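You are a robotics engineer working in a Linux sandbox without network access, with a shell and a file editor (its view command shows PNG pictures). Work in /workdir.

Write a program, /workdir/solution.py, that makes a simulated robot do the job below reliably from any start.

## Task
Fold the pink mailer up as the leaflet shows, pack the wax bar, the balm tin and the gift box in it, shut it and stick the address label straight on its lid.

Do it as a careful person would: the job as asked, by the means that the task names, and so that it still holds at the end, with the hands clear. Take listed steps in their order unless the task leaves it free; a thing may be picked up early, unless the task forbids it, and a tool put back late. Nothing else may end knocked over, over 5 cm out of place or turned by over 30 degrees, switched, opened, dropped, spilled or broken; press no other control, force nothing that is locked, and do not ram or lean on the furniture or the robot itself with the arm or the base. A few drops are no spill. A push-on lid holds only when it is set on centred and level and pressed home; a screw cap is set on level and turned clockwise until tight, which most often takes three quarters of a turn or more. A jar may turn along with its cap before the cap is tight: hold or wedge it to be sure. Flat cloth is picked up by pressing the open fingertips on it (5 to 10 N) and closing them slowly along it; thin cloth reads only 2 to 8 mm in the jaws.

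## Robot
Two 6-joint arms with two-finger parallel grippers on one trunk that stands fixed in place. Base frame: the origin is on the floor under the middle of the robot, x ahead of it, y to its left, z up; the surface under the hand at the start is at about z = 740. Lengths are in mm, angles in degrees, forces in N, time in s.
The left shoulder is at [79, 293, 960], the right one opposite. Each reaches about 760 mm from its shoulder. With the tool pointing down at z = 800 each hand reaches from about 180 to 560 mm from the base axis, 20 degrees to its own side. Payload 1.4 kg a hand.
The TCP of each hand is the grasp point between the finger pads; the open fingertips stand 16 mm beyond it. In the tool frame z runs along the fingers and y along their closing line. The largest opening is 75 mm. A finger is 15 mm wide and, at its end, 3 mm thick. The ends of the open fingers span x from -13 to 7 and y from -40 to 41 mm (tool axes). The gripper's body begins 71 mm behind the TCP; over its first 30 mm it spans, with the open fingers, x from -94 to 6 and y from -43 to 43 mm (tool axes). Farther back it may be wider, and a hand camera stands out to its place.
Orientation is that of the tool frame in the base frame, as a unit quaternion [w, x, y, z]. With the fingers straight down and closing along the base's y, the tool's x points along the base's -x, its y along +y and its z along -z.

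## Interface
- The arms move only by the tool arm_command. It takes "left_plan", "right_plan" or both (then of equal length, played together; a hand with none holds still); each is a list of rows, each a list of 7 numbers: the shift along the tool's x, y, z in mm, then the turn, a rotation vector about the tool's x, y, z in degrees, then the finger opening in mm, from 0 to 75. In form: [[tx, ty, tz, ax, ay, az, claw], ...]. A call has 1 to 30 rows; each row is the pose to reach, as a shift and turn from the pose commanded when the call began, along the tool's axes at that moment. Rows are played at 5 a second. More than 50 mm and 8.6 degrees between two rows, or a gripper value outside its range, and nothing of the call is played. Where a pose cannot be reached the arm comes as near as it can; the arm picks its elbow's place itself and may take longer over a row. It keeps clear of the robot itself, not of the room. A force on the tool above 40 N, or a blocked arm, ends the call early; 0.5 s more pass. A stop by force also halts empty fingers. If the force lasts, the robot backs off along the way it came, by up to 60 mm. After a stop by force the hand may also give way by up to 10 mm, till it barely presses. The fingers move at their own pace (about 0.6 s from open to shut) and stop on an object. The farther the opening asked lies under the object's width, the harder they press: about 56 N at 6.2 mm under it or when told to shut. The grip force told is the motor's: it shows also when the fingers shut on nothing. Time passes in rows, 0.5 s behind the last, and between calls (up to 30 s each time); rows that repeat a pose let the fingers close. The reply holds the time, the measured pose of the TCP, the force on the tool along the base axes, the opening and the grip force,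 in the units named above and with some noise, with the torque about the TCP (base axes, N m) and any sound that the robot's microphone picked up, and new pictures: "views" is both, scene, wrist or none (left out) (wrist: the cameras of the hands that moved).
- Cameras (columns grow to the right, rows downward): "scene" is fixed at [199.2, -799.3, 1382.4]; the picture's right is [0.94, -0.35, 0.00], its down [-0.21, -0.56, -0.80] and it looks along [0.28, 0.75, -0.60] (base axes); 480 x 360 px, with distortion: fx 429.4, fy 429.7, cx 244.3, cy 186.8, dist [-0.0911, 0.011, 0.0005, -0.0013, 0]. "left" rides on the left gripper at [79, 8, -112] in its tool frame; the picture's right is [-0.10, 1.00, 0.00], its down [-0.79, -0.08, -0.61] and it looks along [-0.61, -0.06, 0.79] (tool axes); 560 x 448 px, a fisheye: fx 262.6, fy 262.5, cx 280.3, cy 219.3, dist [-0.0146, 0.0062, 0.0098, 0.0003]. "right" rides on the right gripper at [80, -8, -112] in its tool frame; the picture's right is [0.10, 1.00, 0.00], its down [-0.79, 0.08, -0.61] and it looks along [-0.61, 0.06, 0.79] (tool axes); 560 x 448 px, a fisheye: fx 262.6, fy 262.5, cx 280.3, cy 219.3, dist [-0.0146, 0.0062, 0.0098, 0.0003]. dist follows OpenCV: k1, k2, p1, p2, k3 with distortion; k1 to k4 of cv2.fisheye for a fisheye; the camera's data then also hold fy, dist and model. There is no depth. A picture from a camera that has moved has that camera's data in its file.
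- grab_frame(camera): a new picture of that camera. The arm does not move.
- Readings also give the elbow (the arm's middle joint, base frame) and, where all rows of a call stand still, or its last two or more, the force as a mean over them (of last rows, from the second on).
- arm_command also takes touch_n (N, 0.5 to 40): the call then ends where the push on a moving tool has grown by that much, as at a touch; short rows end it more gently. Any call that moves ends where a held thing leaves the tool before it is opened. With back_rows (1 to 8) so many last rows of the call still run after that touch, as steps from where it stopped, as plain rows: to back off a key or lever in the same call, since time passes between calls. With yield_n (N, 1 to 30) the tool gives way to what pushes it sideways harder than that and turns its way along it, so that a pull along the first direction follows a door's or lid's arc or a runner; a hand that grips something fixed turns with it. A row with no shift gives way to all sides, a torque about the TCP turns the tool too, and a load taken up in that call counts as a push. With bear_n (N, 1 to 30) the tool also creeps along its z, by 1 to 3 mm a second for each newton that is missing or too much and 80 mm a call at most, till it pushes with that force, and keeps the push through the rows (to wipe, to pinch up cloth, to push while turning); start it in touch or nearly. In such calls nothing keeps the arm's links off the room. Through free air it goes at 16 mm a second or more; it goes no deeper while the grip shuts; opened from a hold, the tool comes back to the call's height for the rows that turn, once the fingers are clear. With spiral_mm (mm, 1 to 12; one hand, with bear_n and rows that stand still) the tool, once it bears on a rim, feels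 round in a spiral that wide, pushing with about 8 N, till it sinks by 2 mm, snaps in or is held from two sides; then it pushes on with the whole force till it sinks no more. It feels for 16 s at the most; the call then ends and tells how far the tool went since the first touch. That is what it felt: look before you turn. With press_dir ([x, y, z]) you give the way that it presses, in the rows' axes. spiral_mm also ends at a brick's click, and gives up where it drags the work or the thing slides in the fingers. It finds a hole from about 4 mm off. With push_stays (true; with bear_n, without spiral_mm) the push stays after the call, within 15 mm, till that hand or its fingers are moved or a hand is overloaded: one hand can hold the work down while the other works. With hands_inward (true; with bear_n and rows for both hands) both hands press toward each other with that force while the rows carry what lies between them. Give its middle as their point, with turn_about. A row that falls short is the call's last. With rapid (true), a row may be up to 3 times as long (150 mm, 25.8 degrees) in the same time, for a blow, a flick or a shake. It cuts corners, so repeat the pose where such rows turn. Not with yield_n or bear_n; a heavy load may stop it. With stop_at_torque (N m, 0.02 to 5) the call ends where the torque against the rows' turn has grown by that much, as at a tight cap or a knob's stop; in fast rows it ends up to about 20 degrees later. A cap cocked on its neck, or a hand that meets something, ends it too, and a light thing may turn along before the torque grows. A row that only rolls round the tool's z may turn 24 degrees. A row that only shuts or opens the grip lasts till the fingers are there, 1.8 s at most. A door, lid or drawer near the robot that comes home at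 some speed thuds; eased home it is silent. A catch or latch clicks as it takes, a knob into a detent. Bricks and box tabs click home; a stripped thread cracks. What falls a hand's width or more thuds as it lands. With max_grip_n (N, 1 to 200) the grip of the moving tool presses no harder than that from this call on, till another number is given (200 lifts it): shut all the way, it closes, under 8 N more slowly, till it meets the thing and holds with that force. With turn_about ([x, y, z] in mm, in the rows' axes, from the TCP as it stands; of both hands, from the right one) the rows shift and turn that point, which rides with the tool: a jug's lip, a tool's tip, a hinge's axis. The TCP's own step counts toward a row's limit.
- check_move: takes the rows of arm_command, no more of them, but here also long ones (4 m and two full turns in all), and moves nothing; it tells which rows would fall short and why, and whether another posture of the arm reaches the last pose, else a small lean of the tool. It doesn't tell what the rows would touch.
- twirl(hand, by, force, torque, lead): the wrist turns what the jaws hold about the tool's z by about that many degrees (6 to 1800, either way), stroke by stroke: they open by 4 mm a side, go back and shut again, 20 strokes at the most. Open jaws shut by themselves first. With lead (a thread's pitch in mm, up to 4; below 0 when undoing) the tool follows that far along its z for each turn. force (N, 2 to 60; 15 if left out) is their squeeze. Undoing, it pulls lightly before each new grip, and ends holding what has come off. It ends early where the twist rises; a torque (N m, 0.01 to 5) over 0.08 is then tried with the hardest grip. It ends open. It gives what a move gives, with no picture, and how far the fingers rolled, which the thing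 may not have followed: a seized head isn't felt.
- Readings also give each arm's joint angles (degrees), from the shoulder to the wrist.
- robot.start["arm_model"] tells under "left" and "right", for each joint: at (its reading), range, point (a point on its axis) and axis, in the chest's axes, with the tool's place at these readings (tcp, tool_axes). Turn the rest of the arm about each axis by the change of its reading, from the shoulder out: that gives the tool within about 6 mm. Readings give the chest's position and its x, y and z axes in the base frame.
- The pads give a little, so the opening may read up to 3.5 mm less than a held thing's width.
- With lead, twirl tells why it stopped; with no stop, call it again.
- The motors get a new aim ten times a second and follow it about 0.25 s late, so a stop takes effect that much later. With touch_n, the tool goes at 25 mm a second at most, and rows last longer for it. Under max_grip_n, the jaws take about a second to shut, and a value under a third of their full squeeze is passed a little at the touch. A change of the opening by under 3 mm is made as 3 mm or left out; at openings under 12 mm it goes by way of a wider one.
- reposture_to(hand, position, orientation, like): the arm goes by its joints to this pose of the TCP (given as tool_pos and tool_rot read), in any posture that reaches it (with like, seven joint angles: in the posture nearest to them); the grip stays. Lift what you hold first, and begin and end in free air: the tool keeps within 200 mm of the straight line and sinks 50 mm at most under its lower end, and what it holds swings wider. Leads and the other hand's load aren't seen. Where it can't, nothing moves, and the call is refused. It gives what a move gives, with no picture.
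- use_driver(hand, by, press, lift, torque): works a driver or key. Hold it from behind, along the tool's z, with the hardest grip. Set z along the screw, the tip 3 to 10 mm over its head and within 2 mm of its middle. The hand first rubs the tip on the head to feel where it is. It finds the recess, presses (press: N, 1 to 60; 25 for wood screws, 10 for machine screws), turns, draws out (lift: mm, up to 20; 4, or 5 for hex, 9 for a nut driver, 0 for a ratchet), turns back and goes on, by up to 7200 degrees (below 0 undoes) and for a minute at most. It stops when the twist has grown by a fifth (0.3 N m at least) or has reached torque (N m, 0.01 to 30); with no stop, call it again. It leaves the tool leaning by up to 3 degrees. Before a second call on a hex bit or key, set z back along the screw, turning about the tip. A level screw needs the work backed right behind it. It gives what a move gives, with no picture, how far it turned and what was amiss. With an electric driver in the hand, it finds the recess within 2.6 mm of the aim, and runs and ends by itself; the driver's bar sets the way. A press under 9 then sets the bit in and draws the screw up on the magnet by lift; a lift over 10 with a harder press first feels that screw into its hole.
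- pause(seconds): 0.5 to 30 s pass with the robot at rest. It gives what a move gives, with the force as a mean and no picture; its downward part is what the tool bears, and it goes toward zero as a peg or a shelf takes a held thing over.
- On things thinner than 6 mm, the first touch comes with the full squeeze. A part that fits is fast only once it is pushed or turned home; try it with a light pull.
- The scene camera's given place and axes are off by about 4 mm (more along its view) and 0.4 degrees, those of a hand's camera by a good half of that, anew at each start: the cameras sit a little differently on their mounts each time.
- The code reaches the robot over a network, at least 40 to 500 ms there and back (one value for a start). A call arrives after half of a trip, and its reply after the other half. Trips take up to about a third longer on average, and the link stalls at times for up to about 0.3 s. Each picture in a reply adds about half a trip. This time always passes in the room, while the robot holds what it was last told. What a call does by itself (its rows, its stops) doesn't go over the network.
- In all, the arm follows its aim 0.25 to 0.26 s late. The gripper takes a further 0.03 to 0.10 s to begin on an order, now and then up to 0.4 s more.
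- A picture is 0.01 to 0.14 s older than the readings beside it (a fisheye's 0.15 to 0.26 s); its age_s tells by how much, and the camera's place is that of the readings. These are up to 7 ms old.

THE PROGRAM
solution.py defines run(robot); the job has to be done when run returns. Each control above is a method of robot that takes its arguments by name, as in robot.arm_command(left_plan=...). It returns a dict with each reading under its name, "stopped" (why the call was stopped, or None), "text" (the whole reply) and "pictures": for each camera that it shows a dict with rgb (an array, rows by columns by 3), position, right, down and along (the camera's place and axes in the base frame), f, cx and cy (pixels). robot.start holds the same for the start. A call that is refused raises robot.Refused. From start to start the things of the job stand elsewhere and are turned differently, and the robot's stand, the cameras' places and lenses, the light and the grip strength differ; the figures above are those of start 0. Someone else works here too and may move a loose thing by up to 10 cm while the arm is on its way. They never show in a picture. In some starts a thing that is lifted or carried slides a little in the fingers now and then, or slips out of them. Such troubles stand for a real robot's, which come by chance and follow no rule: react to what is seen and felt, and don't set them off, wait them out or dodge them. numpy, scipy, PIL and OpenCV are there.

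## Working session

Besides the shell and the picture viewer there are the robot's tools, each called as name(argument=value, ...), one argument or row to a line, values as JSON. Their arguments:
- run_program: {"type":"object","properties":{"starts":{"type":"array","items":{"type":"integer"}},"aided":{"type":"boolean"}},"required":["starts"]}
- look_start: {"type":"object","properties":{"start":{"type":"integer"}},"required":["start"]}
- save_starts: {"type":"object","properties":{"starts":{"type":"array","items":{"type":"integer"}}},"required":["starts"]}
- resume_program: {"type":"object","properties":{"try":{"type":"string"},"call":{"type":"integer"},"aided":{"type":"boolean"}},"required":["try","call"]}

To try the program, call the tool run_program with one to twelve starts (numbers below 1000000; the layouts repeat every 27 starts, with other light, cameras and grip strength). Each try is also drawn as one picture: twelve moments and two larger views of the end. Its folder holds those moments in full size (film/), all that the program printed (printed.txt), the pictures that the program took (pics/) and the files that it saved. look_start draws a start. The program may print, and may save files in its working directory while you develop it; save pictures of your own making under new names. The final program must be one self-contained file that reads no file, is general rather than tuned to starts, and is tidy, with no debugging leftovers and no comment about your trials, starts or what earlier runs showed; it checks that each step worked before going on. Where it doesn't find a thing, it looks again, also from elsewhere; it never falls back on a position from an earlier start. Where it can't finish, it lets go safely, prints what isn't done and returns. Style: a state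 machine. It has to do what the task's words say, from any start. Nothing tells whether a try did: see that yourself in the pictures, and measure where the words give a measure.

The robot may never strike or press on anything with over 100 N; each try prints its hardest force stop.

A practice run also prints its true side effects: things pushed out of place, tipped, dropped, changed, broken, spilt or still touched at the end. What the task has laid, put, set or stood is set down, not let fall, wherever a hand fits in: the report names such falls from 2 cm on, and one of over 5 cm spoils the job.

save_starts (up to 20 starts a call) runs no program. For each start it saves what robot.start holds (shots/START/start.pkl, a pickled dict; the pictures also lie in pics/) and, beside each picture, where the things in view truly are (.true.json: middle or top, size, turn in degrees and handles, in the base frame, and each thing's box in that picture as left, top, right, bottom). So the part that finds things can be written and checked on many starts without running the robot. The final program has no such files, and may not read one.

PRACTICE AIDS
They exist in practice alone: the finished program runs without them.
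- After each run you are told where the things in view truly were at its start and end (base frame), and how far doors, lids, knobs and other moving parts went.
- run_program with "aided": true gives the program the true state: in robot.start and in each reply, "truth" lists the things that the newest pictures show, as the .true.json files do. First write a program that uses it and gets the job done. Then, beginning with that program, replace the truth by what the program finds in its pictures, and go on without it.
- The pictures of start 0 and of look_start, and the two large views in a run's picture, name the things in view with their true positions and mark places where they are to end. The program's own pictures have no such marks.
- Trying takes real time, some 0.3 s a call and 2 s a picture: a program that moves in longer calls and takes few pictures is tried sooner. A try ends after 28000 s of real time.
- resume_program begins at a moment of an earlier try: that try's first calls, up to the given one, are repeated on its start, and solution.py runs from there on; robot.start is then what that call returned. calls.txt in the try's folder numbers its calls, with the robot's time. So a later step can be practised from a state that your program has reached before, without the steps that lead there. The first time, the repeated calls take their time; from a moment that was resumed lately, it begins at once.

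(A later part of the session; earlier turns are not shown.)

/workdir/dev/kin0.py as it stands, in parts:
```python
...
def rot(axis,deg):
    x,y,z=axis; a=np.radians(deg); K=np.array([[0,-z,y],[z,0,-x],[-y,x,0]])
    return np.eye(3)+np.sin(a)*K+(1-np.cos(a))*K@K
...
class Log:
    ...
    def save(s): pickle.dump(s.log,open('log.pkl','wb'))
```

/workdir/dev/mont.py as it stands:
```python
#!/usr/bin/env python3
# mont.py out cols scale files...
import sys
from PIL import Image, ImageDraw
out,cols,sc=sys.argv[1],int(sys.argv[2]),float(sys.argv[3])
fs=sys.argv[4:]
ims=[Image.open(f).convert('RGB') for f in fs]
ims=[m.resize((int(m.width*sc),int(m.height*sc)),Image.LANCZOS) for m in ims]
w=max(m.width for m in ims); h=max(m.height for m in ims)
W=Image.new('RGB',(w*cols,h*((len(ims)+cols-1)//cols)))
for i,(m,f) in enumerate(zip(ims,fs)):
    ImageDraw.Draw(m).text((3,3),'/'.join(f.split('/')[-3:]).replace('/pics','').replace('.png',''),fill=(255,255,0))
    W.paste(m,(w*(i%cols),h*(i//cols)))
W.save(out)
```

```bash
cd /workdir; ls runs; cat runs/003*/printed.txt
```

```text
002_start0
003_start0
003_start1
003_start2
left dq [-43.74 -13.66  18.29  -4.64  -0.31 -23.14] err [ 0.01  1.11 -0.47  0.08  0.5   0.63] rd [-0.04  0.09 -0.11  0.04 -0.   -0.02] None False [1.8, 0.8, 0.1]
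right dq [-51.54  -5.15  16.33 -11.2   -0.34 -30.86] err [ 0.28  0.96 -0.45  0.4   0.66  0.68] rd [-0.04  0.01  0.04 -0.03 -0.04 -0.04] None False [1.6, -0.2, -0.2]
left dq [ 64.46  27.2   -8.25 -25.96 -14.88 -49.  ] err [ 0.03 -1.16  0.82  0.61  0.55  0.9 ] rd [-0.06  0.11 -0.18  0.12 -0.03 -0.06] None False [-1.3, 0.7, 0.0]
left dq [  6.06 -12.1   15.36 -20.66  15.73  63.89] err [-0.52  1.2  -0.54  0.52 -0.58 -0.85] rd [-0.05  0.08 -0.08  0.07 -0.03 -0.02] None False [1.9, -1.0, -0.8]
left dq [  1.03  33.53 -63.08  50.43  31.24  27.22] err [-0.37 -1.07  0.5  -0.23 -0.73 -0.71] rd [-0.06  0.14 -0.32  0.26  0.06  0.03] None False [-2.9, 3.1, 0.0]
left dq [  8.05 -42.73  63.18 -41.6  -23.71 -55.92] err [-0.28  1.41 -0.96  0.95  0.51  0.9 ] rd [-0.02 -0.01 -0.    0.04 -0.11  0.03] None False [1.2, -2.7, -0.2]
left dq [ -6.53  10.45 -20.05  17.98 -25.18 -26.51] err [ 0.23 -0.99  0.89 -0.47  0.76  0.57] rd [-0.04 -0.06 -0.   -0.01  0.06  0.09] None False [-1.8, 1.6, -0.1]
left dq [-18.24  25.31 -34.03  23.45   1.76  66.48] err [ 0.39 -1.53  1.31 -0.8  -0.28 -0.55] rd [-0.02  0.01 -0.02  0.01 -0.01 -0.04] None False [-3.1, 1.3, -0.4]
left dq [20.73  8.26 -9.8  -6.37 31.09 46.74] err [-0.26 -1.4   1.07  0.15 -0.83 -1.07] rd [-0.04 -0.1   0.24 -0.2  -0.08 -0.13] None False [-2.0, 3.4, 0.3]
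left dq [  2.03 -14.06  26.86  -3.17 -19.55 -82.36] err [-0.41  1.94 -1.15  0.6   0.52  0.79] rd [-0.06  0.08 -0.12  0.07  0.03  0.07] None False [1.7, -2.7, 0.0]
left dq [-17.22   7.69 -26.57   8.94  -9.4   29.19] err [-0.04 -1.75  1.79 -1.04  0.56 -0.83] rd [-0.11 -0.03  0.05 -0.02 -0.13 -0.05] None False [-2.9, 2.3, -1.6]
left dq [  3.25 -17.75  31.5  -15.28   9.52  -0.15] err [-0.43  1.41 -0.47  0.28 -0.49 -0.41] rd [-0.06 -0.02 -0.02  0.01  0.04 -0.08] None False [2.6, -1.8, -0.3]
left dq [ 20.69  14.75 -11.06  -1.16  17.2   26.5 ] err [ 0.11 -1.22  1.18  0.42 -0.71 -0.63] rd [-0.03  0.01 -0.03  0.09  0.02 -0.  ] None False [-1.7, 2.9, 0.1]
left dq [-13.15  -1.81  -9.71   9.29   4.27 -67.22] err [ 0.19  0.16  0.46 -0.06 -0.84  0.58] rd [ 0.01 -0.03  0.04  0.01 -0.04 -0.01] None False [-1.0, 1.2, -0.3]
left dq [ -6.69  -2.87  28.08 -35.66 -35.18  26.93] err [ 0.21  1.83 -0.86  0.86  0.63 -0.79] rd [-0.06 -0.03  0.   -0.04 -0.04 -0.06] None False [0.8, -1.6, -1.5]
left dq [  0.21   7.08 -21.1   39.05  -1.23 -34.91] err [ 0.08 -1.33  0.99 -0.46  0.56  0.41] rd [-0.08  0.09 -0.14  0.09 -0.04 -0.06] None False [-2.5, 2.1, -0.8]
left dq [  5.3   -6.85  13.11 -36.49  14.99   0.78] err [-0.38  1.72 -0.78  0.9  -0.72 -0.19] rd [-0.04  0.08 -0.11  0.16 -0.04 -0.09] None False [1.3, -1.5, -0.4]
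left dq [18.33 -5.74 13.12  1.11 23.08 15.12] err [-0.09  1.5  -0.5   0.41 -0.59 -0.79] rd [-0.03 -0.08  0.1  -0.12 -0.02 -0.16] None False [1.4, -2.1, -1.3]
left dq [-44.57 -16.69  -5.83  40.74 -19.46  36.35] err [ 0.12  1.35  0.57 -0.31  0.41 -0.75] rd [-0.09 -0.01  0.04 -0.   -0.08 -0.07] None False [-0.5, -0.6, -0.8]
left dq [-0.    0.27 -0.07 -0.19  0.07  0.21] err [ 0.09  1.1   0.43 -0.08  0.28 -0.66] rd [-0.02  0.01 -0.07  0.04 -0.05 -0.07] None False [-0.6, 0.1, -1.9]
left dq [ 0.66  1.97  0.21 -0.59 -0.13 -0.07] err [-0.26 -0.74  0.23  0.39  0.39 -0.38] rd [-0.01  0.04 -0.06  0.11 -0.05  0.03] None False [-0.4, 0.2, -0.3]
left dq [ 0.33 -0.09  0.52 -5.01  2.49 -1.72] err [-0.46 -0.77 -0.15  1.05 -0.55  0.83] rd [-0.08 -0.08  0.08 -0.03 -0.    0.02] None False [-1.4, 0.7, 0.5]
left dq [-0.35  0.19  0.4   0.15  0.05 -0.28] err [-0.19 -0.92 -0.45  0.33 -0.45  0.56] rd [-0.06 -0.04  0.08 -0.01 -0.06 -0.03] None False [1.0, -0.8, 0.6]
left dq [ 2.87  0.88 -1.14 -0.78  0.09 -1.55] err [-0.4  -1.48  0.59  0.55 -0.48  0.63] rd [-0.   -0.02 -0.02  0.03 -0.01 -0.11] None False [-1.7, 0.4, 0.2]
left dq [ 0.51 -1.38  3.68  2.89 -8.13  0.13] err [-0.36 -0.12 -0.8  -0.3   1.4   0.41] rd [ 0.04 -0.04  0.07 -0.03  0.14 -0.01] None False [-0.4, -0.1, 0.9]
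left dq [-0.49  0.33  0.05  0.16 -0.32  0.55] err [-0.13 -0.38 -0.66 -0.24  0.43 -0.19] rd [-0.01  0.04 -0.05 -0.   -0.05 -0.06] None False [0.9, -0.8, 0.1]
left dq [ 2.02 -1.06  0.37 -0.67 -0.02 -1.27] err [-0.43  0.63 -0.79  0.44  0.46  0.6 ] rd [ 0.01 -0.02  0.    0.01  0.06 -0.04] None False [1.5, -1.1, -0.1]
left dq [ 5.6  -2.91 -0.89  1.5  -1.94 -0.72] err [-0.22  0.97 -0.08 -0.88  0.52  0.45] rd [ 0.02  0.02  0.02 -0.01 -0.02 -0.1 ] None False [1.5, -0.9, 1.4]
left dq [-0.17 -0.04 -0.35 -0.13 -0.06 -0.1 ] err [-0.17  0.93  0.4  -0.32  0.49  0.52] rd [-0.09  0.03  0.05  0.02 -0.11 -0.03] None False [0.9, -0.6, -1.0]
left dq [ 0.06 -0.29  0.75 -0.32 -0.14 -0.66] err [-0.16  1.1  -0.25 -0.17  0.46  0.9 ] rd [-0.03 -0.09  0.15 -0.16 -0.08 -0.01] None False [2.4, -1.4, 0.4]
left dq [-1.58 -3.79  1.56 -3.43 -2.24  1.08] err [ 0.44  0.96 -0.6   0.73  0.88 -0.19] rd [-0.01 -0.02 -0.05  0.01 -0.09 -0.03] None False [2.0, -0.3, 0.5]
left dq [ 0.12 -0.12 -0.61  0.13  0.08 -0.42] err [0.29 1.06 0.23 0.3  0.59 0.23] rd [-0.04 -0.04 -0.01  0.01 -0.01  0.06] None False [-0.2, -0.3, 0.4]
left dq [ 0.77 -0.7  -1.13  0.1  -0.18  0.2 ] err [-0.31  1.46  0.85  0.21  0.37 -0.18] rd [-0.07 -0.04 -0.02  0.02 -0.11 -0.24] None False [-0.7, -0.1, -0.8]
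left dq [-54.09  -6.92  14.93   1.56  10.07 -18.5 ] err [ 0.27  0.99 -0.5  -0.42 -0.34  0.77] rd [ 0.02  0.07 -0.05  0.05 -0.04  0.02] None False [2.2, 0.1, 0.2]
right dq [ 48.22 -23.64  37.03 -40.68  -9.17 -21.43] err [-0.53  0.42 -0.39  0.75  0.54  0.57] rd [-0.03 -0.07  0.03  0.04 -0.02 -0.09] None False [0.9, -0.1, 0.7]
right dq [ 16.77  50.16 -50.76  27.92  38.82  87.39] err [-0.32 -0.94  0.68 -0.62 -0.87 -0.8 ] rd [ 0.05  0.03  0.04 -0.    0.08  0.03] None False [-0.6, -1.3, -0.1]
right dq [-18.36 -38.75  35.73 -27.52 -42.77 -57.98] err [ 0.34  0.98 -0.6   0.43  0.59  0.63] rd [-0.05 -0.01 -0.01  0.02 -0.03 -0.02] None False [1.8, 0.7, 0.4]
right dq [ 31.69   9.08 -13.77  16.36  27.36 -20.02] err [-0.38 -0.72  0.84 -0.52 -0.92  0.7 ] rd [ 0.03  0.08 -0.14  0.03  0.02 -0.06] None False [-0.8, -1.5, -0.6]
right dq [-31.51  -1.69   6.6  -10.27 -37.99   8.72] err [ 0.38 -0.26 -0.69  0.44  0.8  -0.63] rd [-0.04  0.05 -0.07  0.03 -0.15  0.03] None False [-0.2, 0.2, 0.4]
right dq [  9.78  19.6    0.63 -21.74  16.5    4.14] err [-0.17 -1.02 -0.11  0.72 -0.48 -0.41] rd [-0.   -0.01  0.05 -0.03  0.07 -0.01] None False [0.4, -1.2, 0.8]
right dq [ -8.81  25.32 -36.76  43.3   -6.68  39.2 ] err [ 0.51 -1.24  0.77 -0.53  0.79 -0.75] rd [-0.03  0.09 -0.14  0.12 -0.05 -0.06] None False [-1.7, -0.9, 0.7]
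right dq [  8.23 -17.94   1.6    2.48  37.8    8.74] err [-0.28  1.18 -0.28 -0.41 -0.8  -0.53] rd [-0.   -0.04  0.    0.02  0.06 -0.1 ] None False [2.7, 1.6, 0.5]
right dq [-16.04  -1.83  13.98  -2.8  -47.47 -60.92] err [ 0.51  1.54 -0.62  0.52  0.86  0.51] rd [-0.05  0.1  -0.06  0.06 -0.05 -0.07] None False [0.1, 0.7, -0.3]
right dq [  0.01  -4.34  19.43 -20.58  16.96   5.83] err [ 0.66  0.95  0.07  0.24 -0.38 -0.01] rd [ 0.01  0.07 -0.04 -0.   -0.03  0.04] None False [1.4, 0.8, -0.5]
right dq [ 30.76 -12.43 -11.77  20.72  27.49  -1.44] err [-0.54  0.71  1.08 -0.66 -0.87  0.4 ] rd [-0.03  0.01 -0.   -0.08 -0.02  0.02] None False [0.6, 0.3, -0.8]
right dq [ -9.16  -4.07  33.28 -44.41 -42.06 -42.65] err [ 0.46  1.   -0.19  0.18  0.91  0.73] rd [ 0.01  0.02  0.01 -0.04 -0.01 -0.  ] None False [0.5, 1.9, -0.6]
right dq [  2.98   4.48  -3.3   15.14  49.2  107.9 ] err [-0.42 -0.89  0.69 -0.35 -0.93 -0.76] rd [ 0.12 -0.08 -0.01  0.06  0.05  0.1 ] None False [-0.9, -1.9, 0.7]
right dq [-28.61  21.73 -37.98  29.6  -40.24 -55.53] err [ 0.29 -0.88  0.67 -0.51  0.68  0.56] rd [ 0.01  0.05 -0.01  0.    0.02 -0.  ] None False [-1.6, -0.6, 0.4]
right dq [ 15.95 -21.31   9.61  10.33  26.42  29.55] err [-0.37  0.66 -0.75 -0.3  -0.69 -0.51] rd [-0.1  -0.03 -0.02  0.04 -0.04 -0.02] None False [1.1, 0.5, 0.2]
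right dq [ 11.49   3.59   5.19 -19.26   0.52 -25.51] err [-0.36 -0.77 -0.88  0.69 -0.72  0.84] rd [-0.   -0.06  0.04 -0.13 -0.04  0.02] None False [-0.5, -1.2, 0.2]
right dq [-11.84  -2.81 -25.06  32.6  -14.34  24.86] err [ 0.76  1.33  0.46 -0.54  0.78 -0.38] rd [ 0.08  0.03 -0.08  0.03  0.02 -0.04] None False [-0.1, 0.8, -1.1]
right dq [-0.15  0.06  0.18  0.02 -0.24 -0.17] err [ 0.63  1.29  0.24 -0.25  0.6  -0.03] rd [ 0.    0.05 -0.12  0.04  0.    0.04] None False [-0.3, 0.3, -0.6]
right dq [ 0.88 -0.01 -1.68  0.84  0.42  0.87] err [ 0.02  1.32  0.82 -0.38  0.25 -0.75] rd [ 0.08  0.08 -0.12  0.16  0.06  0.1 ] None False [0.8, 0.3, -1.1]
right dq [-1.01  2.48 -3.18  1.71 -1.47  2.02] err [ 0.46 -1.27  1.08 -1.05  0.74 -1.17] rd [ 0.01  0.17 -0.14  0.09  0.09 -0.  ] None False [-2.2, -0.4, -1.3]
right dq [ 0.3  -0.22 -0.02  0.01  0.36  0.21] err [ 0.15 -0.5   0.67 -0.39  0.19 -0.82] rd [ 0.    0.12 -0.17  0.07 -0.01 -0.14] None False [-1.0, -0.7, -1.5]
right dq [-1.22  0.46  0.75  2.12 -1.68 -0.54] err [ 0.45 -0.82  0.06 -0.68  0.93 -0.31] rd [-0.02  0.06 -0.13  0.1   0.06 -0.07] None False [-1.3, -0.4, -0.2]
right dq [ 4.   -4.07 -3.6   1.55  3.06 -2.01] err [-0.3   0.83  0.83 -0.72 -1.02  0.73] rd [-0.07 -0.06  0.04  0.01 -0.04 -0.03] None False [0.2, -0.2, -0.2]
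right dq [ 0.16  0.04  0.46 -0.    0.3  -0.27] err [-0.48  0.78  0.34 -0.54 -0.87  0.63] rd [-0.09  0.03  0.   -0.01 -0.09 -0.1 ] None False [0.6, -0.4, -0.3]
right dq [-0.18 -0.1   1.14  0.58 -0.75  0.68] err [-0.28  0.85 -0.31 -0.75 -0.07 -0.03] rd [-0.07  0.1  -0.11  0.06 -0.05 -0.08] None False [1.1, 0.7, 0.2]
right dq [ 2.31 -0.33 -0.77 -0.58 -5.08  0.57] err [-0.6   1.22  0.41 -0.21  1.02 -0.3 ] rd [ 0.02  0.04 -0.06  0.03  0.06  0.12] None False [0.1, -0.6, 0.2]
right dq [ 0.07 -0.26  0.22 -0.41 -0.17 -0.14] err [-0.54  1.56  0.03  0.26  0.52 -0.25] rd [-0.05  0.12 -0.21  0.08 -0.01  0.02] None False [0.9, 1.6, 0.5]
right dq [ 1.99 -1.6   0.56  0.94  0.38  1.18] err [-0.6   1.06 -0.67 -0.59  0.13 -1.04] rd [-0.03  0.12 -0.16  0.07 -0.02 -0.08] None False [1.3, 0.6, 1.1]
right dq [-3.01 -6.84  2.3  -3.59 -0.98 -3.54] err [ 0.53  0.67 -0.81  0.87  0.9   1.13] rd [-0.   -0.02  0.   -0.06 -0.03  0.05] None False [0.9, 0.7, 1.7]
right dq [ 0.32  0.26 -0.22  0.27  0.04 -0.04] err [ 0.22  0.43 -0.47  0.19  0.59  0.75] rd [ 0.    0.    0.03  0.03 -0.1  -0.07] None False [-0.5, 0.8, 1.1]
right dq [ 0.06 -0.2   0.62  0.31 -0.35  1.01] err [ 0.32  0.62 -0.99 -0.12  0.91 -0.1 ] rd [ 0.06 -0.01  0.02 -0.06  0.07  0.09] None False [1.1, 0.6, 1.2]
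right dq [-56.06   5.18  19.57 -14.99   5.84 -30.71] err [ 0.11 -1.06 -0.26  0.6  -0.5   0.62] rd [ 0.09 -0.01  0.03  0.07  0.    0.1 ] None False [-1.0, 0.3, 0.3]
left dq [ 18.84 -15.44  20.82  -4.94  -0.57  38.16] err [-0.23  1.04 -0.82  0.67  0.2  -0.78] rd [ 0.04 -0.07  0.02 -0.05  0.1   0.1 ] None False [1.5, 0.6, -0.1]
right dq [  7.92 -16.33  22.21  -5.07  -0.65  27.13] err [-0.41  0.98 -0.27  0.36  0.48 -1.06] rd [ 0.03 -0.    0.04  0.02 -0.02 -0.02] None False [0.9, -1.7, -0.5]
left dq [ 53.25  32.97 -18.08 -18.83 -15.95 -60.57] err [ 0.22 -1.51  1.1   0.37  0.78  0.81] rd [-0.05 -0.05  0.16 -0.18 -0.06  0.12] None False [-2.0, 0.1, -0.6]
left dq [  4.67 -14.59  20.31 -25.85  11.62  63.97] err [-0.35  1.19 -0.52  0.57 -0.61 -0.63] rd [ 0.04 -0.04  0.05 -0.02  0.07  0.05] None False [1.5, -0.7, -0.3]
left dq [  4.04  32.46 -62.08  44.31  35.33  27.53] err [-0.25 -1.72  1.64 -0.84 -0.77 -0.24] rd [ 0.08  0.1  -0.27  0.27  0.05  0.06] None False [-2.6, 2.5, -0.1]
left dq [  3.73 -44.27  66.4  -38.62 -28.58 -57.38] err [-0.31  1.   -0.44  0.54  0.66  0.58] rd [ 0.05 -0.04  0.05  0.03  0.09 -0.09] None False [1.7, -1.2, -0.5]
left dq [ -4.65  13.63 -25.25  25.05 -22.22 -26.16] err [ 0.36 -1.02  0.66 -0.56  0.76  0.8 ] rd [ 0.07  0.07 -0.1   0.08 -0.03  0.07] None False [-2.1, 1.5, 0.1]
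left dq [  5.02  31.27 -40.69   9.84  34.07 115.82] err [-0.27 -1.27  0.9  -0.45 -0.69 -0.65] rd [ 0.06 -0.02  0.05  0.02 -0.01  0.04] None False [-1.9, 1.7, -0.7]
left dq [  0.69 -14.16  27.1   -0.12 -17.68 -83.54] err [-0.36  1.7  -0.64  0.15  0.44  0.43] rd [ 0.07 -0.01 -0.1   0.1   0.04 -0.02] None False [1.5, -1.1, -0.7]
left dq [-13.68  -4.96  -3.24  -3.14  -1.97  29.52] err [ 0.13  1.78  0.43  0.8   0.65 -0.46] rd [-0.02  0.01  0.04  0.02 -0.02  0.11] None False [0.5, -0.9, -1.6]
left dq [ 20.94   6.1    3.49 -10.19  17.42  26.48] err [ 0.07 -1.28 -0.49  0.39 -0.76 -0.52] rd [-0.04 -0.05  0.12 -0.09 -0.01  0.03] None False [0.4, -0.6, 1.0]
left dq [-12.8    3.57 -19.2   12.77   3.9  -66.97] err [ 0.18 -1.54  1.65 -0.93 -0.85  0.67] rd [-0.04 -0.05  0.05 -0.04 -0.   -0.05] None False [-2.2, 2.2, -0.7]
left dq [ -6.75  -0.3   22.72 -26.71 -36.43  27.13] err [ 0.39 -1.14 -0.62  0.71  0.8  -0.6 ] rd [ 0.01 -0.14  0.21 -0.21 -0.08  0.01] None False [-0.2, -0.2, 0.7]
left dq [  0.39   9.75 -25.89  41.12   3.06 -35.25] err [ 0.06 -1.72  1.4  -0.78 -0.42  0.75] rd [-0.02 -0.07 -0.06  0.02  0.05  0.01] None False [-3.0, 0.6, -0.5]
left dq [  5.2  -11.45  21.8  -42.89   9.72   2.13] err [-0.16  1.71 -0.47  0.33 -0.51 -0.32] rd [ 0.06 -0.19  0.28 -0.26  0.09  0.07] None False [2.4, -1.3, -0.9]
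left dq [ 16.96 -12.41  25.22  -8.6   23.62  12.91] err [-0.11  1.62 -0.84  0.96 -1.   -0.31] rd [-0.03  0.    0.03  0.07 -0.08  0.09] None False [1.6, -2.8, -0.5]
left dq [-12.42  21.81 -49.92  48.68   9.11  54.03] err [ 0.12 -1.3   0.78 -0.7  -0.87 -0.61] rd [-0.03  0.2  -0.37  0.29  0.06  0.02] None False [-2.4, 2.0, -0.7]
left dq [-10.82 -23.87  32.4   -9.46 -30.75 -19.03] err [ 0.16  1.54 -0.86  0.6   0.85  0.46] rd [-0.   -0.02 -0.    0.03  0.03  0.06] None False [1.7, -0.4, 0.2]
left dq [-72.6  -10.11   4.07   7.59   6.29 -48.79] err [-0.11  1.07 -0.27 -0.5  -0.4   0.47] rd [ 0.02 -0.01  0.05  0.02  0.07 -0.01] None False [2.9, 0.7, 0.8]
left dq [ 0.03 -0.01  0.05 -0.5   0.25 -0.17] err [-0.22  1.   -0.13  0.04 -0.66  0.56] rd [-0.06  0.02 -0.06  0.16 -0.04  0.11] None False [1.7, 1.3, 0.1]
left dq [-1.17  0.64  1.32  0.49  0.16 -0.93] err [ 0.3   0.42 -0.64 -0.26 -0.81  0.61] rd [-0.01  0.06 -0.05  0.05 -0.03  0.02] None False [1.5, 0.3, 0.7]
left dq [ 8.61  2.64 -3.42 -2.34  0.26 -4.66] err [-0.29 -1.05  0.66  0.72 -0.64  0.78] rd [ 0.02  0.04 -0.07 -0.01  0.    0.04] None False [-1.8, -1.1, -0.4]
left dq [ 0.05 -0.14  0.37  0.29 -0.81  0.01] err [-0.26 -0.97  0.38  0.3   0.1   0.38] rd [-0.01 -0.02  0.02  0.07  0.03  0.05] None False [-1.0, -0.8, 1.0]
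left dq [-1.62  1.11  0.17  0.55 -1.07  1.83] err [ 0.2  -0.82  0.28 -0.16  0.55 -0.86] rd [ 0.04 -0.06  0.09 -0.05  0.01 -0.07] None False [-1.8, -0.9, 0.2]
left dq [ 6.06 -3.19  1.12 -2.02 -0.07 -3.8 ] err [ 0.11  1.31 -0.59  0.61  0.46  0.94] rd [ 0.01 -0.02  0.03  0.   -0.05  0.03] None False [1.3, -0.2, 0.2]
left dq [ 0.56 -0.29 -0.09  0.15 -0.19 -0.07] err [-0.28  1.32 -0.51  0.4   0.53  0.72] rd [-0.03 -0.   -0.07  0.15 -0.07  0.04] None False [1.7, 1.3, 0.5]
left dq [-0.56 -0.13 -1.17 -0.44 -0.21 -0.33] err [0.21 1.35 0.73 0.56 0.77 0.74] rd [ 0.01 -0.11 -0.    0.06  0.06  0.03] None False [0.2, 0.7, 0.0]
< truncated lines 99-111 >
...1.74 -0.54  0.38  1.    0.8 ] rd [-0.02 -0.08  0.1  -0.11 -0.06 -0.07] None False [1.7, 1.6, 0.2]
right dq [  0.37  -7.14  24.29 -21.55  17.29   5.9 ] err [ 0.25  1.37 -0.38  0.65 -0.53 -0.43] rd [ 0.06 -0.1   0.15 -0.1   0.09 -0.  ] None False [2.1, -0.4, -0.3]
right dq [ 24.5   -9.28 -12.    17.34  26.9   -7.86] err [ 0.23  1.32  0.77 -0.56 -0.79  1.04] rd [-0.05 -0.01  0.    0.03  0.03  0.01] None False [-0.3, 0.6, -0.6]
right dq [ -7.37  -6.31  36.53 -44.3  -41.97 -40.71] err [ 0.42  1.28 -0.42  0.75  0.62  0.64] rd [-0.03 -0.06  0.04 -0.05 -0.04 -0.1 ] None False [1.6, 1.0, -0.9]
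right dq [  2.26   3.75  -3.67  15.33  49.28 107.02] err [-0.24 -0.83  0.74 -0.63 -0.72 -0.38] rd [-0.02 -0.02  0.03 -0.1   0.01 -0.  ] None False [-0.8, -1.9, -0.3]
right dq [-23.12  23.76 -46.14  35.5  -40.58 -49.8 ] err [ 0.16 -1.29  0.91 -0.77  0.82  0.95] rd [-0.05 -0.03  0.06 -0.04 -0.03  0.03] None False [-3.2, -0.6, -0.5]
right dq [ 13.33 -20.02  14.02   5.93  26.74  26.9 ] err [-0.33  0.93 -0.51 -0.45 -0.91 -0.67] rd [-0.01 -0.13  0.16 -0.09 -0.02 -0.09] None False [1.0, -0.2, 0.2]
right dq [  9.06   2.56   5.38 -19.03   0.61 -28.01] err [-0.52 -1.   -0.31  0.28 -0.86  0.57] rd [-0.04 -0.11  0.14 -0.1  -0.06 -0.05] None False [0.4, -0.1, 0.7]
right dq [ -1.91   7.38 -24.08   4.36   0.68  -6.31] err [ 0.28 -1.51  1.09 -0.73 -0.96  0.73] rd [-0.05 -0.14  0.26 -0.15 -0.08 -0.  ] None False [-1.8, -0.3, -0.4]
right dq [-11.86 -15.72  35.73 -26.8  -37.84  -9.24] err [ 0.26  1.46 -0.63  0.69  0.8   0.49] rd [-0.04 -0.1   0.17 -0.12 -0.06  0.01] None False [2.0, 0.7, -0.3]
right dq [ 13.33 -17.1   15.25  12.5   33.05 -39.59] err [-0.1   0.77 -0.43 -0.68 -0.63  0.89] rd [ 0.03 -0.08  0.12 -0.09 -0.04  0.02] None False [1.0, 0.8, -0.3]
right dq [-70.01  16.5  -32.74  28.84  -9.85  22.88] err [-0.03 -1.49  1.19 -0.67  0.57 -0.96] rd [-0.01 -0.04  0.   -0.04 -0.08 -0.05] None False [-1.5, 1.9, -1.1]
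right dq [ 0.3  -0.22 -0.02  0.01  0.36  0.21] err [-0.21 -0.97  0.56 -0.33  0.22 -0.71] rd [ 0.01 -0.04  0.06  0.02  0.03 -0.08] None False [-1.7, 1.4, 0.2]
right dq [-1.22  0.46  0.75  2.12 -1.68 -0.54] err [ 0.45 -1.17 -0.13 -0.79  0.79 -0.14] rd [-0.05 -0.08  0.01 -0.03  0.02 -0.05] None False [-0.9, 0.6, -0.2]
right dq [ 4.   -4.07 -3.6   1.55  3.06 -2.01] err [-0.13  1.06  1.   -0.71 -1.    1.02] rd [-0.03 -0.02  0.04  0.01 -0.12 -0.  ] None False [-0.6, 0.0, -0.7]
right dq [ 0.16  0.04  0.46 -0.    0.3  -0.27] err [-0.22  0.94  0.47 -0.33 -0.79  0.55] rd [-0.06  0.   -0.04  0.09 -0.01 -0.04] None False [-0.3, 0.1, -0.7]
right dq [-0.18 -0.1   1.14  0.58 -0.75  0.68] err [-0.1   1.04 -0.65 -0.52 -0.07 -0.07] rd [-0.02 -0.   -0.01  0.08 -0.04  0.02] None False [1.7, 0.0, 1.4]
right dq [ 2.31 -0.33 -0.77 -0.58 -5.08  0.57] err [-0.38  1.36  0.14  0.    1.1  -0.5 ] rd [ 0.01 -0.01  0.    0.02  0.04 -0.04] None False [1.0, -0.9, -0.9]
right dq [ 0.07 -0.26  0.22 -0.41 -0.17 -0.14] err [-0.48  1.56 -0.09  0.4   0.7  -0.37] rd [-0.02  0.03 -0.   -0.   -0.02 -0.16] None False [0.3, -1.2, -0.3]
right dq [ 1.99 -1.6   0.56  0.94  0.38  1.18] err [-0.3   0.92 -0.68 -0.49  0.32 -0.71] rd [-0.05 -0.02  0.06 -0.05 -0.03  0.09] None False [1.5, -0.4, 0.3]
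right dq [-3.01 -6.84  2.3  -3.59 -0.98 -3.54] err [ 0.18  1.02 -1.39  1.62  0.68  0.82] rd [ 0.02  0.05 -0.14  0.08 -0.04 -0.02] None False [0.8, 0.0, -0.4]
right dq [ 0.32  0.26 -0.22  0.27  0.04 -0.04] err [-0.12  0.74 -1.05  0.96  0.45  0.56] rd [-0.07  0.02 -0.12  0.09 -0.04 -0.13] None False [1.6, -1.4, 0.5]
right dq [ 0.06 -0.2   0.62  0.31 -0.35  1.01] err [-0.07  0.94 -1.24  0.6   0.63 -0.34] rd [ 0.04  0.02 -0.09  0.03 -0.01 -0.01] None False [0.7, -0.4, 1.0]
right dq [-1.83  0.86  1.27  4.44 -1.52  5.23] err [ 0.14  0.08 -0.73 -0.79  0.71 -1.27] rd [-0.08  0.03 -0.12  0.09  0.06 -0.01] None False [0.8, -0.3, 0.0]
right dq [ 0.05 -0.06 -0.2   0.18  0.01 -0.33] err [ 0.07  0.07 -0.27 -0.61  0.63 -0.29] rd [-0.1  -0.05  0.04  0.04 -0.01 -0.06] None False [0.7, -0.3, 1.1]
right dq [-1.13 -0.56 -0.68  1.09  1.38  0.87] err [ 0.42  0.64  0.33 -0.62 -0.48 -0.61] rd [ 0.02 -0.03 -0.03  0.02 -0.04 -0.02] None False [1.0, -0.4, -0.7]
right dq [  6.04  -3.71  20.38 -11.98   4.36  24.25] err [-0.17  1.43 -0.96  0.72 -0.55 -0.83] rd [-0.02 -0.06  0.05 -0.02 -0.05  0.01] None False [1.9, -1.5, 0.4]
left dq [-54.9  -10.85  14.49  -3.42   0.68 -34.14] err [ 0.03  0.92 -0.51  0.44 -0.17  0.76] rd [ 0.04 -0.09  0.11  0.03 -0.07  0.08] None False [1.9, 0.0, 0.4]
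right dq [-62.91  -2.11  17.19 -15.1    0.32 -41.95] err [-0.12  1.   -0.64  0.62  0.33  0.51] rd [-0.01 -0.05  0.    0.04 -0.07 -0.09] None False [1.9, -1.3, -0.5]
left dq [ 64.93  26.8   -7.53 -26.42 -14.81 -48.51] err [-0.08 -1.57  1.62  0.24  0.76  0.77] rd [ 0.05  0.01 -0.1   0.12  0.06  0.07] None False [-0.6, 2.7, -0.6]
left dq [  6.15 -11.96  15.07 -20.36  15.92  63.9 ] err [-0.29  1.3  -0.86  0.99 -0.56 -0.84] rd [-0.    0.03 -0.01  0.   -0.05  0.06] None False [1.7, -2.0, 0.3]
left dq [  0.88  33.37 -62.66  50.45  31.01  27.2 ] err [-0.42 -1.62  1.5  -1.2  -1.13 -1.02] rd [-0.05 -0.02 -0.02 -0.03 -0.11 -0.11] None False [-1.8, 2.8, 0.0]
left dq [  8.28 -42.43  62.52 -41.42 -23.44 -55.83] err [-0.13  1.36 -1.17  1.25  0.91  0.97] rd [ 0.01  0.12 -0.27  0.3  -0.02  0.05] None False [1.1, -1.2, -0.3]
left dq [ -6.63  10.27 -19.74  17.58 -25.3  -26.55] err [ 0.47 -1.35  1.31 -0.91  1.07  0.72] rd [ 0.08 -0.02 -0.02  0.02  0.05  0.03] None False [-2.4, 0.8, -2.0]
left dq [-18.41  24.78 -32.98  22.99   1.61  66.33] err [ 0.23 -1.11  0.61 -0.41 -0.58 -0.59] rd [ 0.03  0.1  -0.21  0.2   0.1   0.05] None False [-2.5, 1.5, -1.2]
left dq [ 20.79   8.71 -10.56  -5.82  31.16  46.79] err [-0.11 -1.23  0.99  0.55 -0.83 -0.62] rd [-0.02  0.08 -0.29  0.14 -0.09  0.01] None False [-1.4, 2.7, 0.1]
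left dq [  2.09 -13.92  26.55  -3.16 -19.62 -82.3 ] err [-0.22  1.75 -0.7   0.53  0.67  0.72] rd [ 0.06 -0.05  0.07 -0.14 -0.01 -0.05] None False [1.7, -1.2, 0.2]
left dq [-17.33   7.03 -25.36   8.32  -9.32  29.09] err [ 0.09 -0.98  0.27 -0.37  1.   -0.62] rd [ 0.04  0.05 -0.22  0.18 -0.    0.01] None False [-3.3, 2.6, -0.7]
left dq [  3.32 -17.31  30.57 -14.73   9.55  -0.08] err [-0.37  1.4  -0.17  0.44 -0.6  -0.22] rd [ 0.01  0.02 -0.09  0.05  0.03  0.12] None False [2.4, -1.7, 0.3]
left dq [ 20.7   15.13 -11.63  -0.82  17.18  26.53] err [-0.06 -0.93  0.37  0.9  -0.73 -0.8 ] rd [ 0.02  0.02 -0.08 -0.   -0.02  0.06] None False [-1.7, 2.2, -1.1]
left dq [-13.19  -2.13  -9.16   9.09   4.28 -67.25] err [ 0.27  0.65  0.89 -0.95 -0.72  0.65] rd [-0.04 -0.03 -0.02  0.05 -0.02  0.06] None False [0.4, -0.5, 0.2]
left dq [ -6.69  -2.88  28.14 -36.02 -35.09  26.9 ] err [ 0.24  1.88 -0.77  0.89  1.11 -0.56] rd [ 0.05  0.02 -0.14  0.17  0.01  0.15] None False [2.1, -2.3, -0.5]
left dq [  0.2    6.9  -20.81  38.92  -1.43 -34.88] err [ 0.07 -1.25  0.59 -0.27  0.91  0.84] rd [ 0.07 -0.01 -0.18  0.12 -0.02  0.07] None False [-2.9, 2.2, 0.2]
left dq [  5.31  -6.62  12.69 -36.18  15.24   0.71] err [-0.4   1.87 -0.99  1.06 -0.73 -0.05] rd [ 0.    0.   -0.07 -0.02 -0.02 -0.11] None False [1.6, -2.5, -0.6]
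left dq [18.42 -5.38 12.46  1.63 23.04 15.27] err [-0.02  1.88 -0.86  0.25 -0.97 -0.51] rd [ 0.01  0.03 -0.08  0.1   0.08  0.1 ] None False [0.6, -1.2, -0.2]
left dq [-33.91 -19.51  -2.05  39.36 -20.63  46.84] err [ 0.29  1.03  0.98 -0.54  0.72 -0.77] rd [ 0.    0.07 -0.2   0.17  0.04 -0.02] None False [-0.1, -0.7, -0.2]
left dq [-0.    0.27 -0.07 -0.19  0.07  0.21] err [ 0.26  0.77  0.8  -0.34  0.51 -0.56] rd [-0.03  0.08 -0.15  0.08 -0.1   0.1 ] None False [-0.1, 0.0, -1.5]
left dq [ 0.66  1.97  0.21 -0.59 -0.13 -0.07] err [-0.12 -1.11  0.65  0.1   0.63 -0.54] rd [-0.04  0.07 -0.09  0.03 -0.    0.04] None False [-0.4, 1.1, 0.5]
left dq [ 0.33 -0.09  0.52 -5.01  2.49 -1.72] err [-0.41 -1.    0.1   1.34 -0.96  0.73] rd [-0.01 -0.01 -0.11  0.06 -0.01  0.1 ] None False [-1.5, 0.6, -0.4]
left dq [-0.35  0.19  0.4   0.15  0.05 -0.28] err [-0.01 -1.13 -0.28  0.53 -0.65  0.7 ] rd [ 0.13  0.06 -0.11 -0.    0.05  0.08] None False [0.1, 0.0, 1.2]
left dq [ 2.87  0.88 -1.14 -0.78  0.09 -1.55] err [-0.17 -1.    0.81  0.91 -0.5   0.95] rd [ 0.05 -0.04  0.05 -0.01 -0.01  0.08] None False [-1.3, 0.9, -1.7]
left dq [ 0.51 -1.38  3.68  2.89 -8.13  0.13] err [-0.13  0.4  -0.5  -0.66  1.55  0.56] rd [ 0.09  0.09 -0.08  0.11  0.01  0.01] None False [1.4, -0.4, 0.4]
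left dq [-0.49  0.33  0.05  0.16 -0.32  0.55] err [ 0.15  0.06 -0.48 -0.68  0.92  0.13] rd [ 0.09  0.08 -0.11  0.05  0.06  0.14] None False [1.7, -0.9, 0.1]
left dq [ 2.02 -1.06  0.37 -0.67 -0.02 -1.27] err [-0.34  1.08 -0.33 -0.08  0.78  0.72] rd [ 0.02  0.04 -0.09  0.08 -0.01 -0.04] None False [1.4, -1.5, 0.6]
left dq [ 5.6  -2.91 -0.89  1.5  -1.94 -0.72] err [-0.3   1.39  0.39 -0.56  0.77  0.58] rd [-0.04 -0.06 -0.06  0.   -0.16 -0.01] None False [-0.1, 0.0, -0.6]
left dq [-0.17 -0.04 -0.35 -0.13 -0.06 -0.1 ] err [-0.16  1.38  0.66 -0.25  0.68  0.42] rd [ 0.04  0.08 -0.14  0.09 -0.02 -0.06] None False [1.4, -0.2, -1.5]
left dq [ 0.06 -0.29  0.75 -0.32 -0.14 -0.66] err [-0.21  1.13  0.03 -0.13  0.7   0.78] rd [ 0.04 -0.05 -0.02 -0.02 -0.03  0.03] None False [0.2, -0.1, -0.7]
left dq [-1.58 -3.79  1.56 -3.43 -2.24  1.08] err [ 0.18  1.02 -1.06  1.13  0.98 -0.34] rd [ 0.05 -0.06 -0.05  0.02  0.01 -0.01] None False [0.7, -0.3, 0.2]
left dq [ 0.12 -0.12 -0.61  0.13  0.08 -0.42] err [ 0.13  1.   -0.23  0.47  0.66  0.1 ] rd [ 0.02  0.   -0.03 -0.02  0.07  0.11] None False [1.3, -1.7, 0.3]
left dq [ 0.77 -0.7  -1.13  0.1  -0.18  0.2 ] err [-0.36  1.47  0.4   0.53  0.67 -0.12] rd [ 0.1   0.07 -0.23  0.13  0.01  0.09] None False [-0.7, -0.5, -1.1]
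left dq [-65.25  -4.11  11.14   2.78  11.07 -29.5 ] err [-0.08  1.04 -0.32 -0.71 -0.58  0.43] rd [ 0.03 -0.07 -0.01 -0.02  0.02  0.14] None False [2.1, 0.9, 0.4]
right dq [ 48.44 -24.77  37.81 -40.33  -9.11 -21.23] err [-0.61  0.52 -0.69  0.94  0.53  0.59] rd [-0.06 -0.   -0.03  0.02  0.02 -0.03] None False [1.6, 0.7, 0.3]
right dq [ 16.88  50.48 -50.22  27.22  38.76  87.55] err [-0.43 -1.15  0.9  -0.52 -0.89 -0.88] rd [-0.1   0.01  0.03  0.07  0.06 -0.06] None False [-1.4, -1.2, 0.4]
right dq [-18.52 -38.94  35.32 -27.08 -42.73 -58.19] err [ 0.43  0.73 -0.5   0.74  0.88  0.87] rd [-0.06 -0.06  0.05 -0.05  0.1   0.01] None False [2.2, 1.3, 0.3]
right dq [ 32.09   9.35 -13.9   16.36  27.47 -19.62] err [-0.48 -0.69  0.94 -0.61 -0.71  0.66] rd [-0.08 -0.12  0.09 -0.04 -0.03 -0.02] None False [-0.9, -1.1, -0.3]
right dq [-31.92  -1.93   6.83 -10.41 -38.11   8.33] err [ 0.3   0.92 -0.88  0.95  0.94 -0.72] rd [-0.02 -0.04  0.01  0.11  0.02  0.03] None False [1.0, 0.7, 0.5]
right dq [  9.88  19.77   0.81 -22.07  16.55   4.23] err [-0.54 -0.67 -0.87  1.14 -0.79 -0.86] rd [-0.08 -0.06  0.02  0.13 -0.17 -0.18] None False [-0.2, -0.3, 0.2]
right dq [ -8.93  25.18 -36.22  42.9   -6.77  39.1 ] err [ 0.28 -1.46  1.21 -0.7   0.64 -0.64] rd [-0.08 -0.16  0.17 -0.01 -0.01 -0.07] None False [-2.2, -0.9, -0.7]
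right dq [  8.31 -17.95   1.31   2.86  37.83   8.84] err [-0.42  1.1  -0.55 -0.71 -0.95 -0.79] rd [-0.06 -0.06  0.03 -0.06 -0.08  0.03] None False [1.1, 1.2, 0.5]
right dq [-16.21  -1.78  13.91  -2.83 -47.49 -61.11] err [ 0.24  1.27 -0.48  0.58  0.64  0.47] rd [-0.12 -0.07  0.01  0.   -0.08 -0.12] None False [3.4, 0.4, -0.1]
right dq [  0.    -4.25  19.28 -20.53  16.96   5.83] err [ 0.4   0.97 -0.1   0.43 -0.62 -0.63] rd [ 0.04 -0.12  0.07  0.12  0.02 -0.09] None False [0.8, 0.5, -1.3]
right dq [ 31.16 -12.39 -12.06  21.12  27.54  -1.02] err [-0.06  0.61  1.73 -1.17 -0.71  0.52] rd [ 0.05 -0.08  0.03 -0.05  0.07  0.04] None False [-0.6, -0.2, -0.7]
right dq [ -9.22  -4.16  33.36 -44.66 -41.98 -42.73] err [ 0.23  0.82 -0.48  0.75  0.71  0.53] rd [-0.09 -0.03 -0.01  0.21 -0.09 -0.08] None False [0.6, 0.8, -0.4]
right dq [  3.04   4.61  -3.38  15.41  49.12 108.01] err [-0.5  -0.97  0.96 -0.63 -0.79 -1.11] rd [-0.07 -0.01  0.04  0.04  0.03 -0.01] None False [0.4, -0.5, 0.0]
right dq [-29.05  21.6  -37.5   29.06 -40.28 -56.02] err [ 0.26 -1.54  1.47 -0.78  0.91  0.91] rd [ 0.04 -0.18  0.16 -0.05  0.05 -0.  ] None False [-2.0, 0.3, -0.9]
right dq [ 16.16 -21.35   9.3   10.7   26.4   29.77] err [-0.58  0.77 -0.81 -0.27 -0.88 -0.83] rd [-0.04 -0.12  0.08 -0.05  0.05  0.03] None False [1.0, -0.1, 0.8]
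right dq [ 11.62   3.68   5.15 -19.27   0.56 -25.37] err [-0.52 -1.14 -0.65  0.83 -0.62  0.67] rd [-0.06 -0.15  0.08 -0.01 -0.03 -0.14] None False [0.2, 0.3, 0.5]
right dq [ -0.84  -5.03 -26.97  36.66 -15.01  35.57] err [-0.08  1.15  0.62 -0.53  0.76 -1.18] rd [ 0.04  0.01 -0.12  0.08  0.04 -0.12] None False [0.0, -0.4, -0.9]
right dq [-0.15  0.06  0.18  0.02 -0.24 -0.17] err [ 0.05  1.05  0.45 -0.36  0.85 -0.81] rd [-0.08 -0.03 -0.1   0.07 -0.   -0.11] None False [0.5, 0.3, 0.2]
right dq [ 0.88 -0.01 -1.68  0.84  0.42  0.87] err [-0.46  1.07  0.69 -0.28  0.54 -0.62] rd [-0.   -0.01 -0.05  0.1  -0.    0.05] None False [-0.2, -0.5, -0.8]
right dq [-1.01  2.48 -3.18  1.71 -1.47  2.02] err [ 0.17 -1.07  0.9  -0.73  0.93 -1.07] rd [-0.08 -0.07 -0.03  0.06  0.02 -0.08] None False [-1.5, -1.2, -0.9]
right dq [ 0.3  -0.22 -0.02  0.01  0.36  0.21] err [ 0.02 -0.51  0.49 -0.    0.45 -0.68] rd [-0.03  0.07 -0.05  0.09 -0.   -0.08] None False [-1.4, -1.1, -1.4]
right dq [-1.22  0.46  0.75  2.12 -1.68 -0.54] err [ 0.64 -1.12 -0.03 -1.89  1.26 -0.06] rd [-0.03 -0.08  0.08  0.03  0.03  0.01] None True [-0.5, -0.8, 0.7]
right dq [ 4.   -4.07 -3.6   1.55  3.06 -2.01] err [-1.98  2.31  3.34 -3.11 -1.5   1.84] rd [-0.05 -0.02  0.05  0.07  0.02  0.  ] None True [1.2, 0.4, 0.1]
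right dq [ 0.16  0.04  0.46 -0.    0.3  -0.27] err [-2.07  2.2   2.88 -3.12 -1.56  1.84] rd [-0.08 -0.09  0.05  0.05  0.05  0.03] None False [1.3, 0.6, -0.8]
right dq [-0.18 -0.1   1.14  0.58 -0.75  0.68] err [-1.85  1.8   3.25 -3.8  -1.    1.07] rd [-0.05 -0.09  0.15 -0.05 -0.13 -0.06] None False [2.1, 1.5, 0.0]
right dq [ 2.31 -0.33 -0.77 -0.58 -5.08  0.57] err [-2.02  2.11  3.78 -3.07  0.25  0.67] rd [-0.01 -0.02  0.01  0.1   0.03  0.01] None False [0.4, -0.1, -0.1]
right dq [ 0.07 -0.26  0.22 -0.41 -0.17 -0.14] err [-2.06  1.84  3.61 -2.81 -0.25  0.76] rd [-0.07 -0.04  0.06  0.05 -0.04 -0.04] None False [0.8, -0.2, -0.1]
right dq [ 1.99 -1.6   0.56  0.94  0.38  1.18] err [-2.32  1.48  2.98 -3.62 -0.67  0.37] rd [-0.04 -0.01 -0.01  0.08  0.02  0.05] None False [1.5, 1.4, 1.3]
right dq [-3.01 -6.84  2.3  -3.59 -0.98 -3.54] err [-1.04  1.41  2.55 -1.91  0.16  2.43] rd [-0.07 -0.01 -0.14  0.1  -0.03 -0.13] None False [1.0, 1.0, 1.6]
right dq [ 0.32  0.26 -0.22  0.27  0.04 -0.04] err [-1.25  1.15  2.88 -2.6   0.08  2.01] rd [-0.07 -0.01 -0.12  0.18  0.03 -0.09] None False [1.2, 1.0, 1.4]
right dq [ 0.06 -0.2   0.62  0.31 -0.35  1.01] err [-1.38  1.31  3.01 -2.94 -0.03  1.05] rd [-0.04  0.04 -0.07  0.15 -0.03 -0.04] None False [1.6, 0.4, 1.4]
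right dq [-67.43   8.21  20.43 -18.88   6.5  -41.8 ] err [-1.21 -0.62  3.57 -2.44  0.34  2.11] rd [-0.    0.03 -0.08  0.07  0.04  0.01] None False [-0.4, 0.9, 0.9]
```

```bash
cd /workdir; cat > dev/cam0.py <<'EOF'
import numpy as np, cv2
class Cam:
    def __init__(s,d):
        s.rgb=np.asarray(d['rgb']); s.p=np.array(d['position'],float)
        M=np.array([d['right'],d['down'],d['along']],float).T; u,_,v=np.linalg.svd(M); s.R=u@v
        s.f=np.array([d['f'],d.get('fy',d['f'])]); s.c=np.array([d['cx'],d['cy']]); s.k=np.array(d.get('dist',[0]*5),float); s.fish=d.get('model')=='fisheye'
    def lens(s,Q):
        k=s.k
        if s.fish:
            r=np.hypot(Q[...,0],Q[...,1])+1e-12; t=np.arctan2(r,Q[...,2]); t2=t*t
            g=t*(1+t2*(k[0]+t2*(k[1]+t2*(k[2]+t2*k[3]))))/r
            return Q[...,:2]*g[...,None]*s.f+s.c
        x=Q[...,0]/Q[...,2]; y=Q[...,1]/Q[...,2]; r2=x*x+y*y; g=1+r2*(k[0]+r2*(k[1]+r2*k[4]))
        return np.stack([x*g+2*k[2]*x*y+k[3]*(r2+2*x*x),y*g+k[2]*(r2+2*y*y)+2*k[3]*x*y],-1)*s.f+s.c
    def proj(s,P): return s.lens((np.asarray(P,float)-s.p)@s.R)
    def sample(s,P,interp=cv2.INTER_CUBIC):
        uv=s.proj(P).astype(np.float32); return cv2.remap(s.rgb,uv[...,0],uv[...,1],interp)
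EOF
cat > dev/t1.py <<'EOF'
import sys; sys.path.insert(0,'dev')
from kin0 import *; from cam0 import *
from PIL import Image
out=[]
for s in (0,2):
    L=pickle.load(open(f'runs/003_start{s}/log.pkl','rb'))
    m=[t for t in L[0][2]['truth'] if t['name']=='pink mailer'][0]
    c=Cam([r for n,k,r in L if n=='grab_frame'][0]['pictures']['scene'])
    R=rot(Z,m['yaw']+90); u,v=np.meshgrid(np.arange(320,-160,-.5),np.arange(250,-250,-.5),indexing='ij')
    P=np.stack([u,v,0*u+2],-1)@R.T+m['centre']; out.append(c.sample(P))
Image.fromarray(np.hstack(out)).save('v/a.png')
EOF
python3 dev/t1.py;  dev/mont.py v/b.png 3 1.15 runs/003_start0/pics/00[4-9]_left.png
```

```text
(no output)
```

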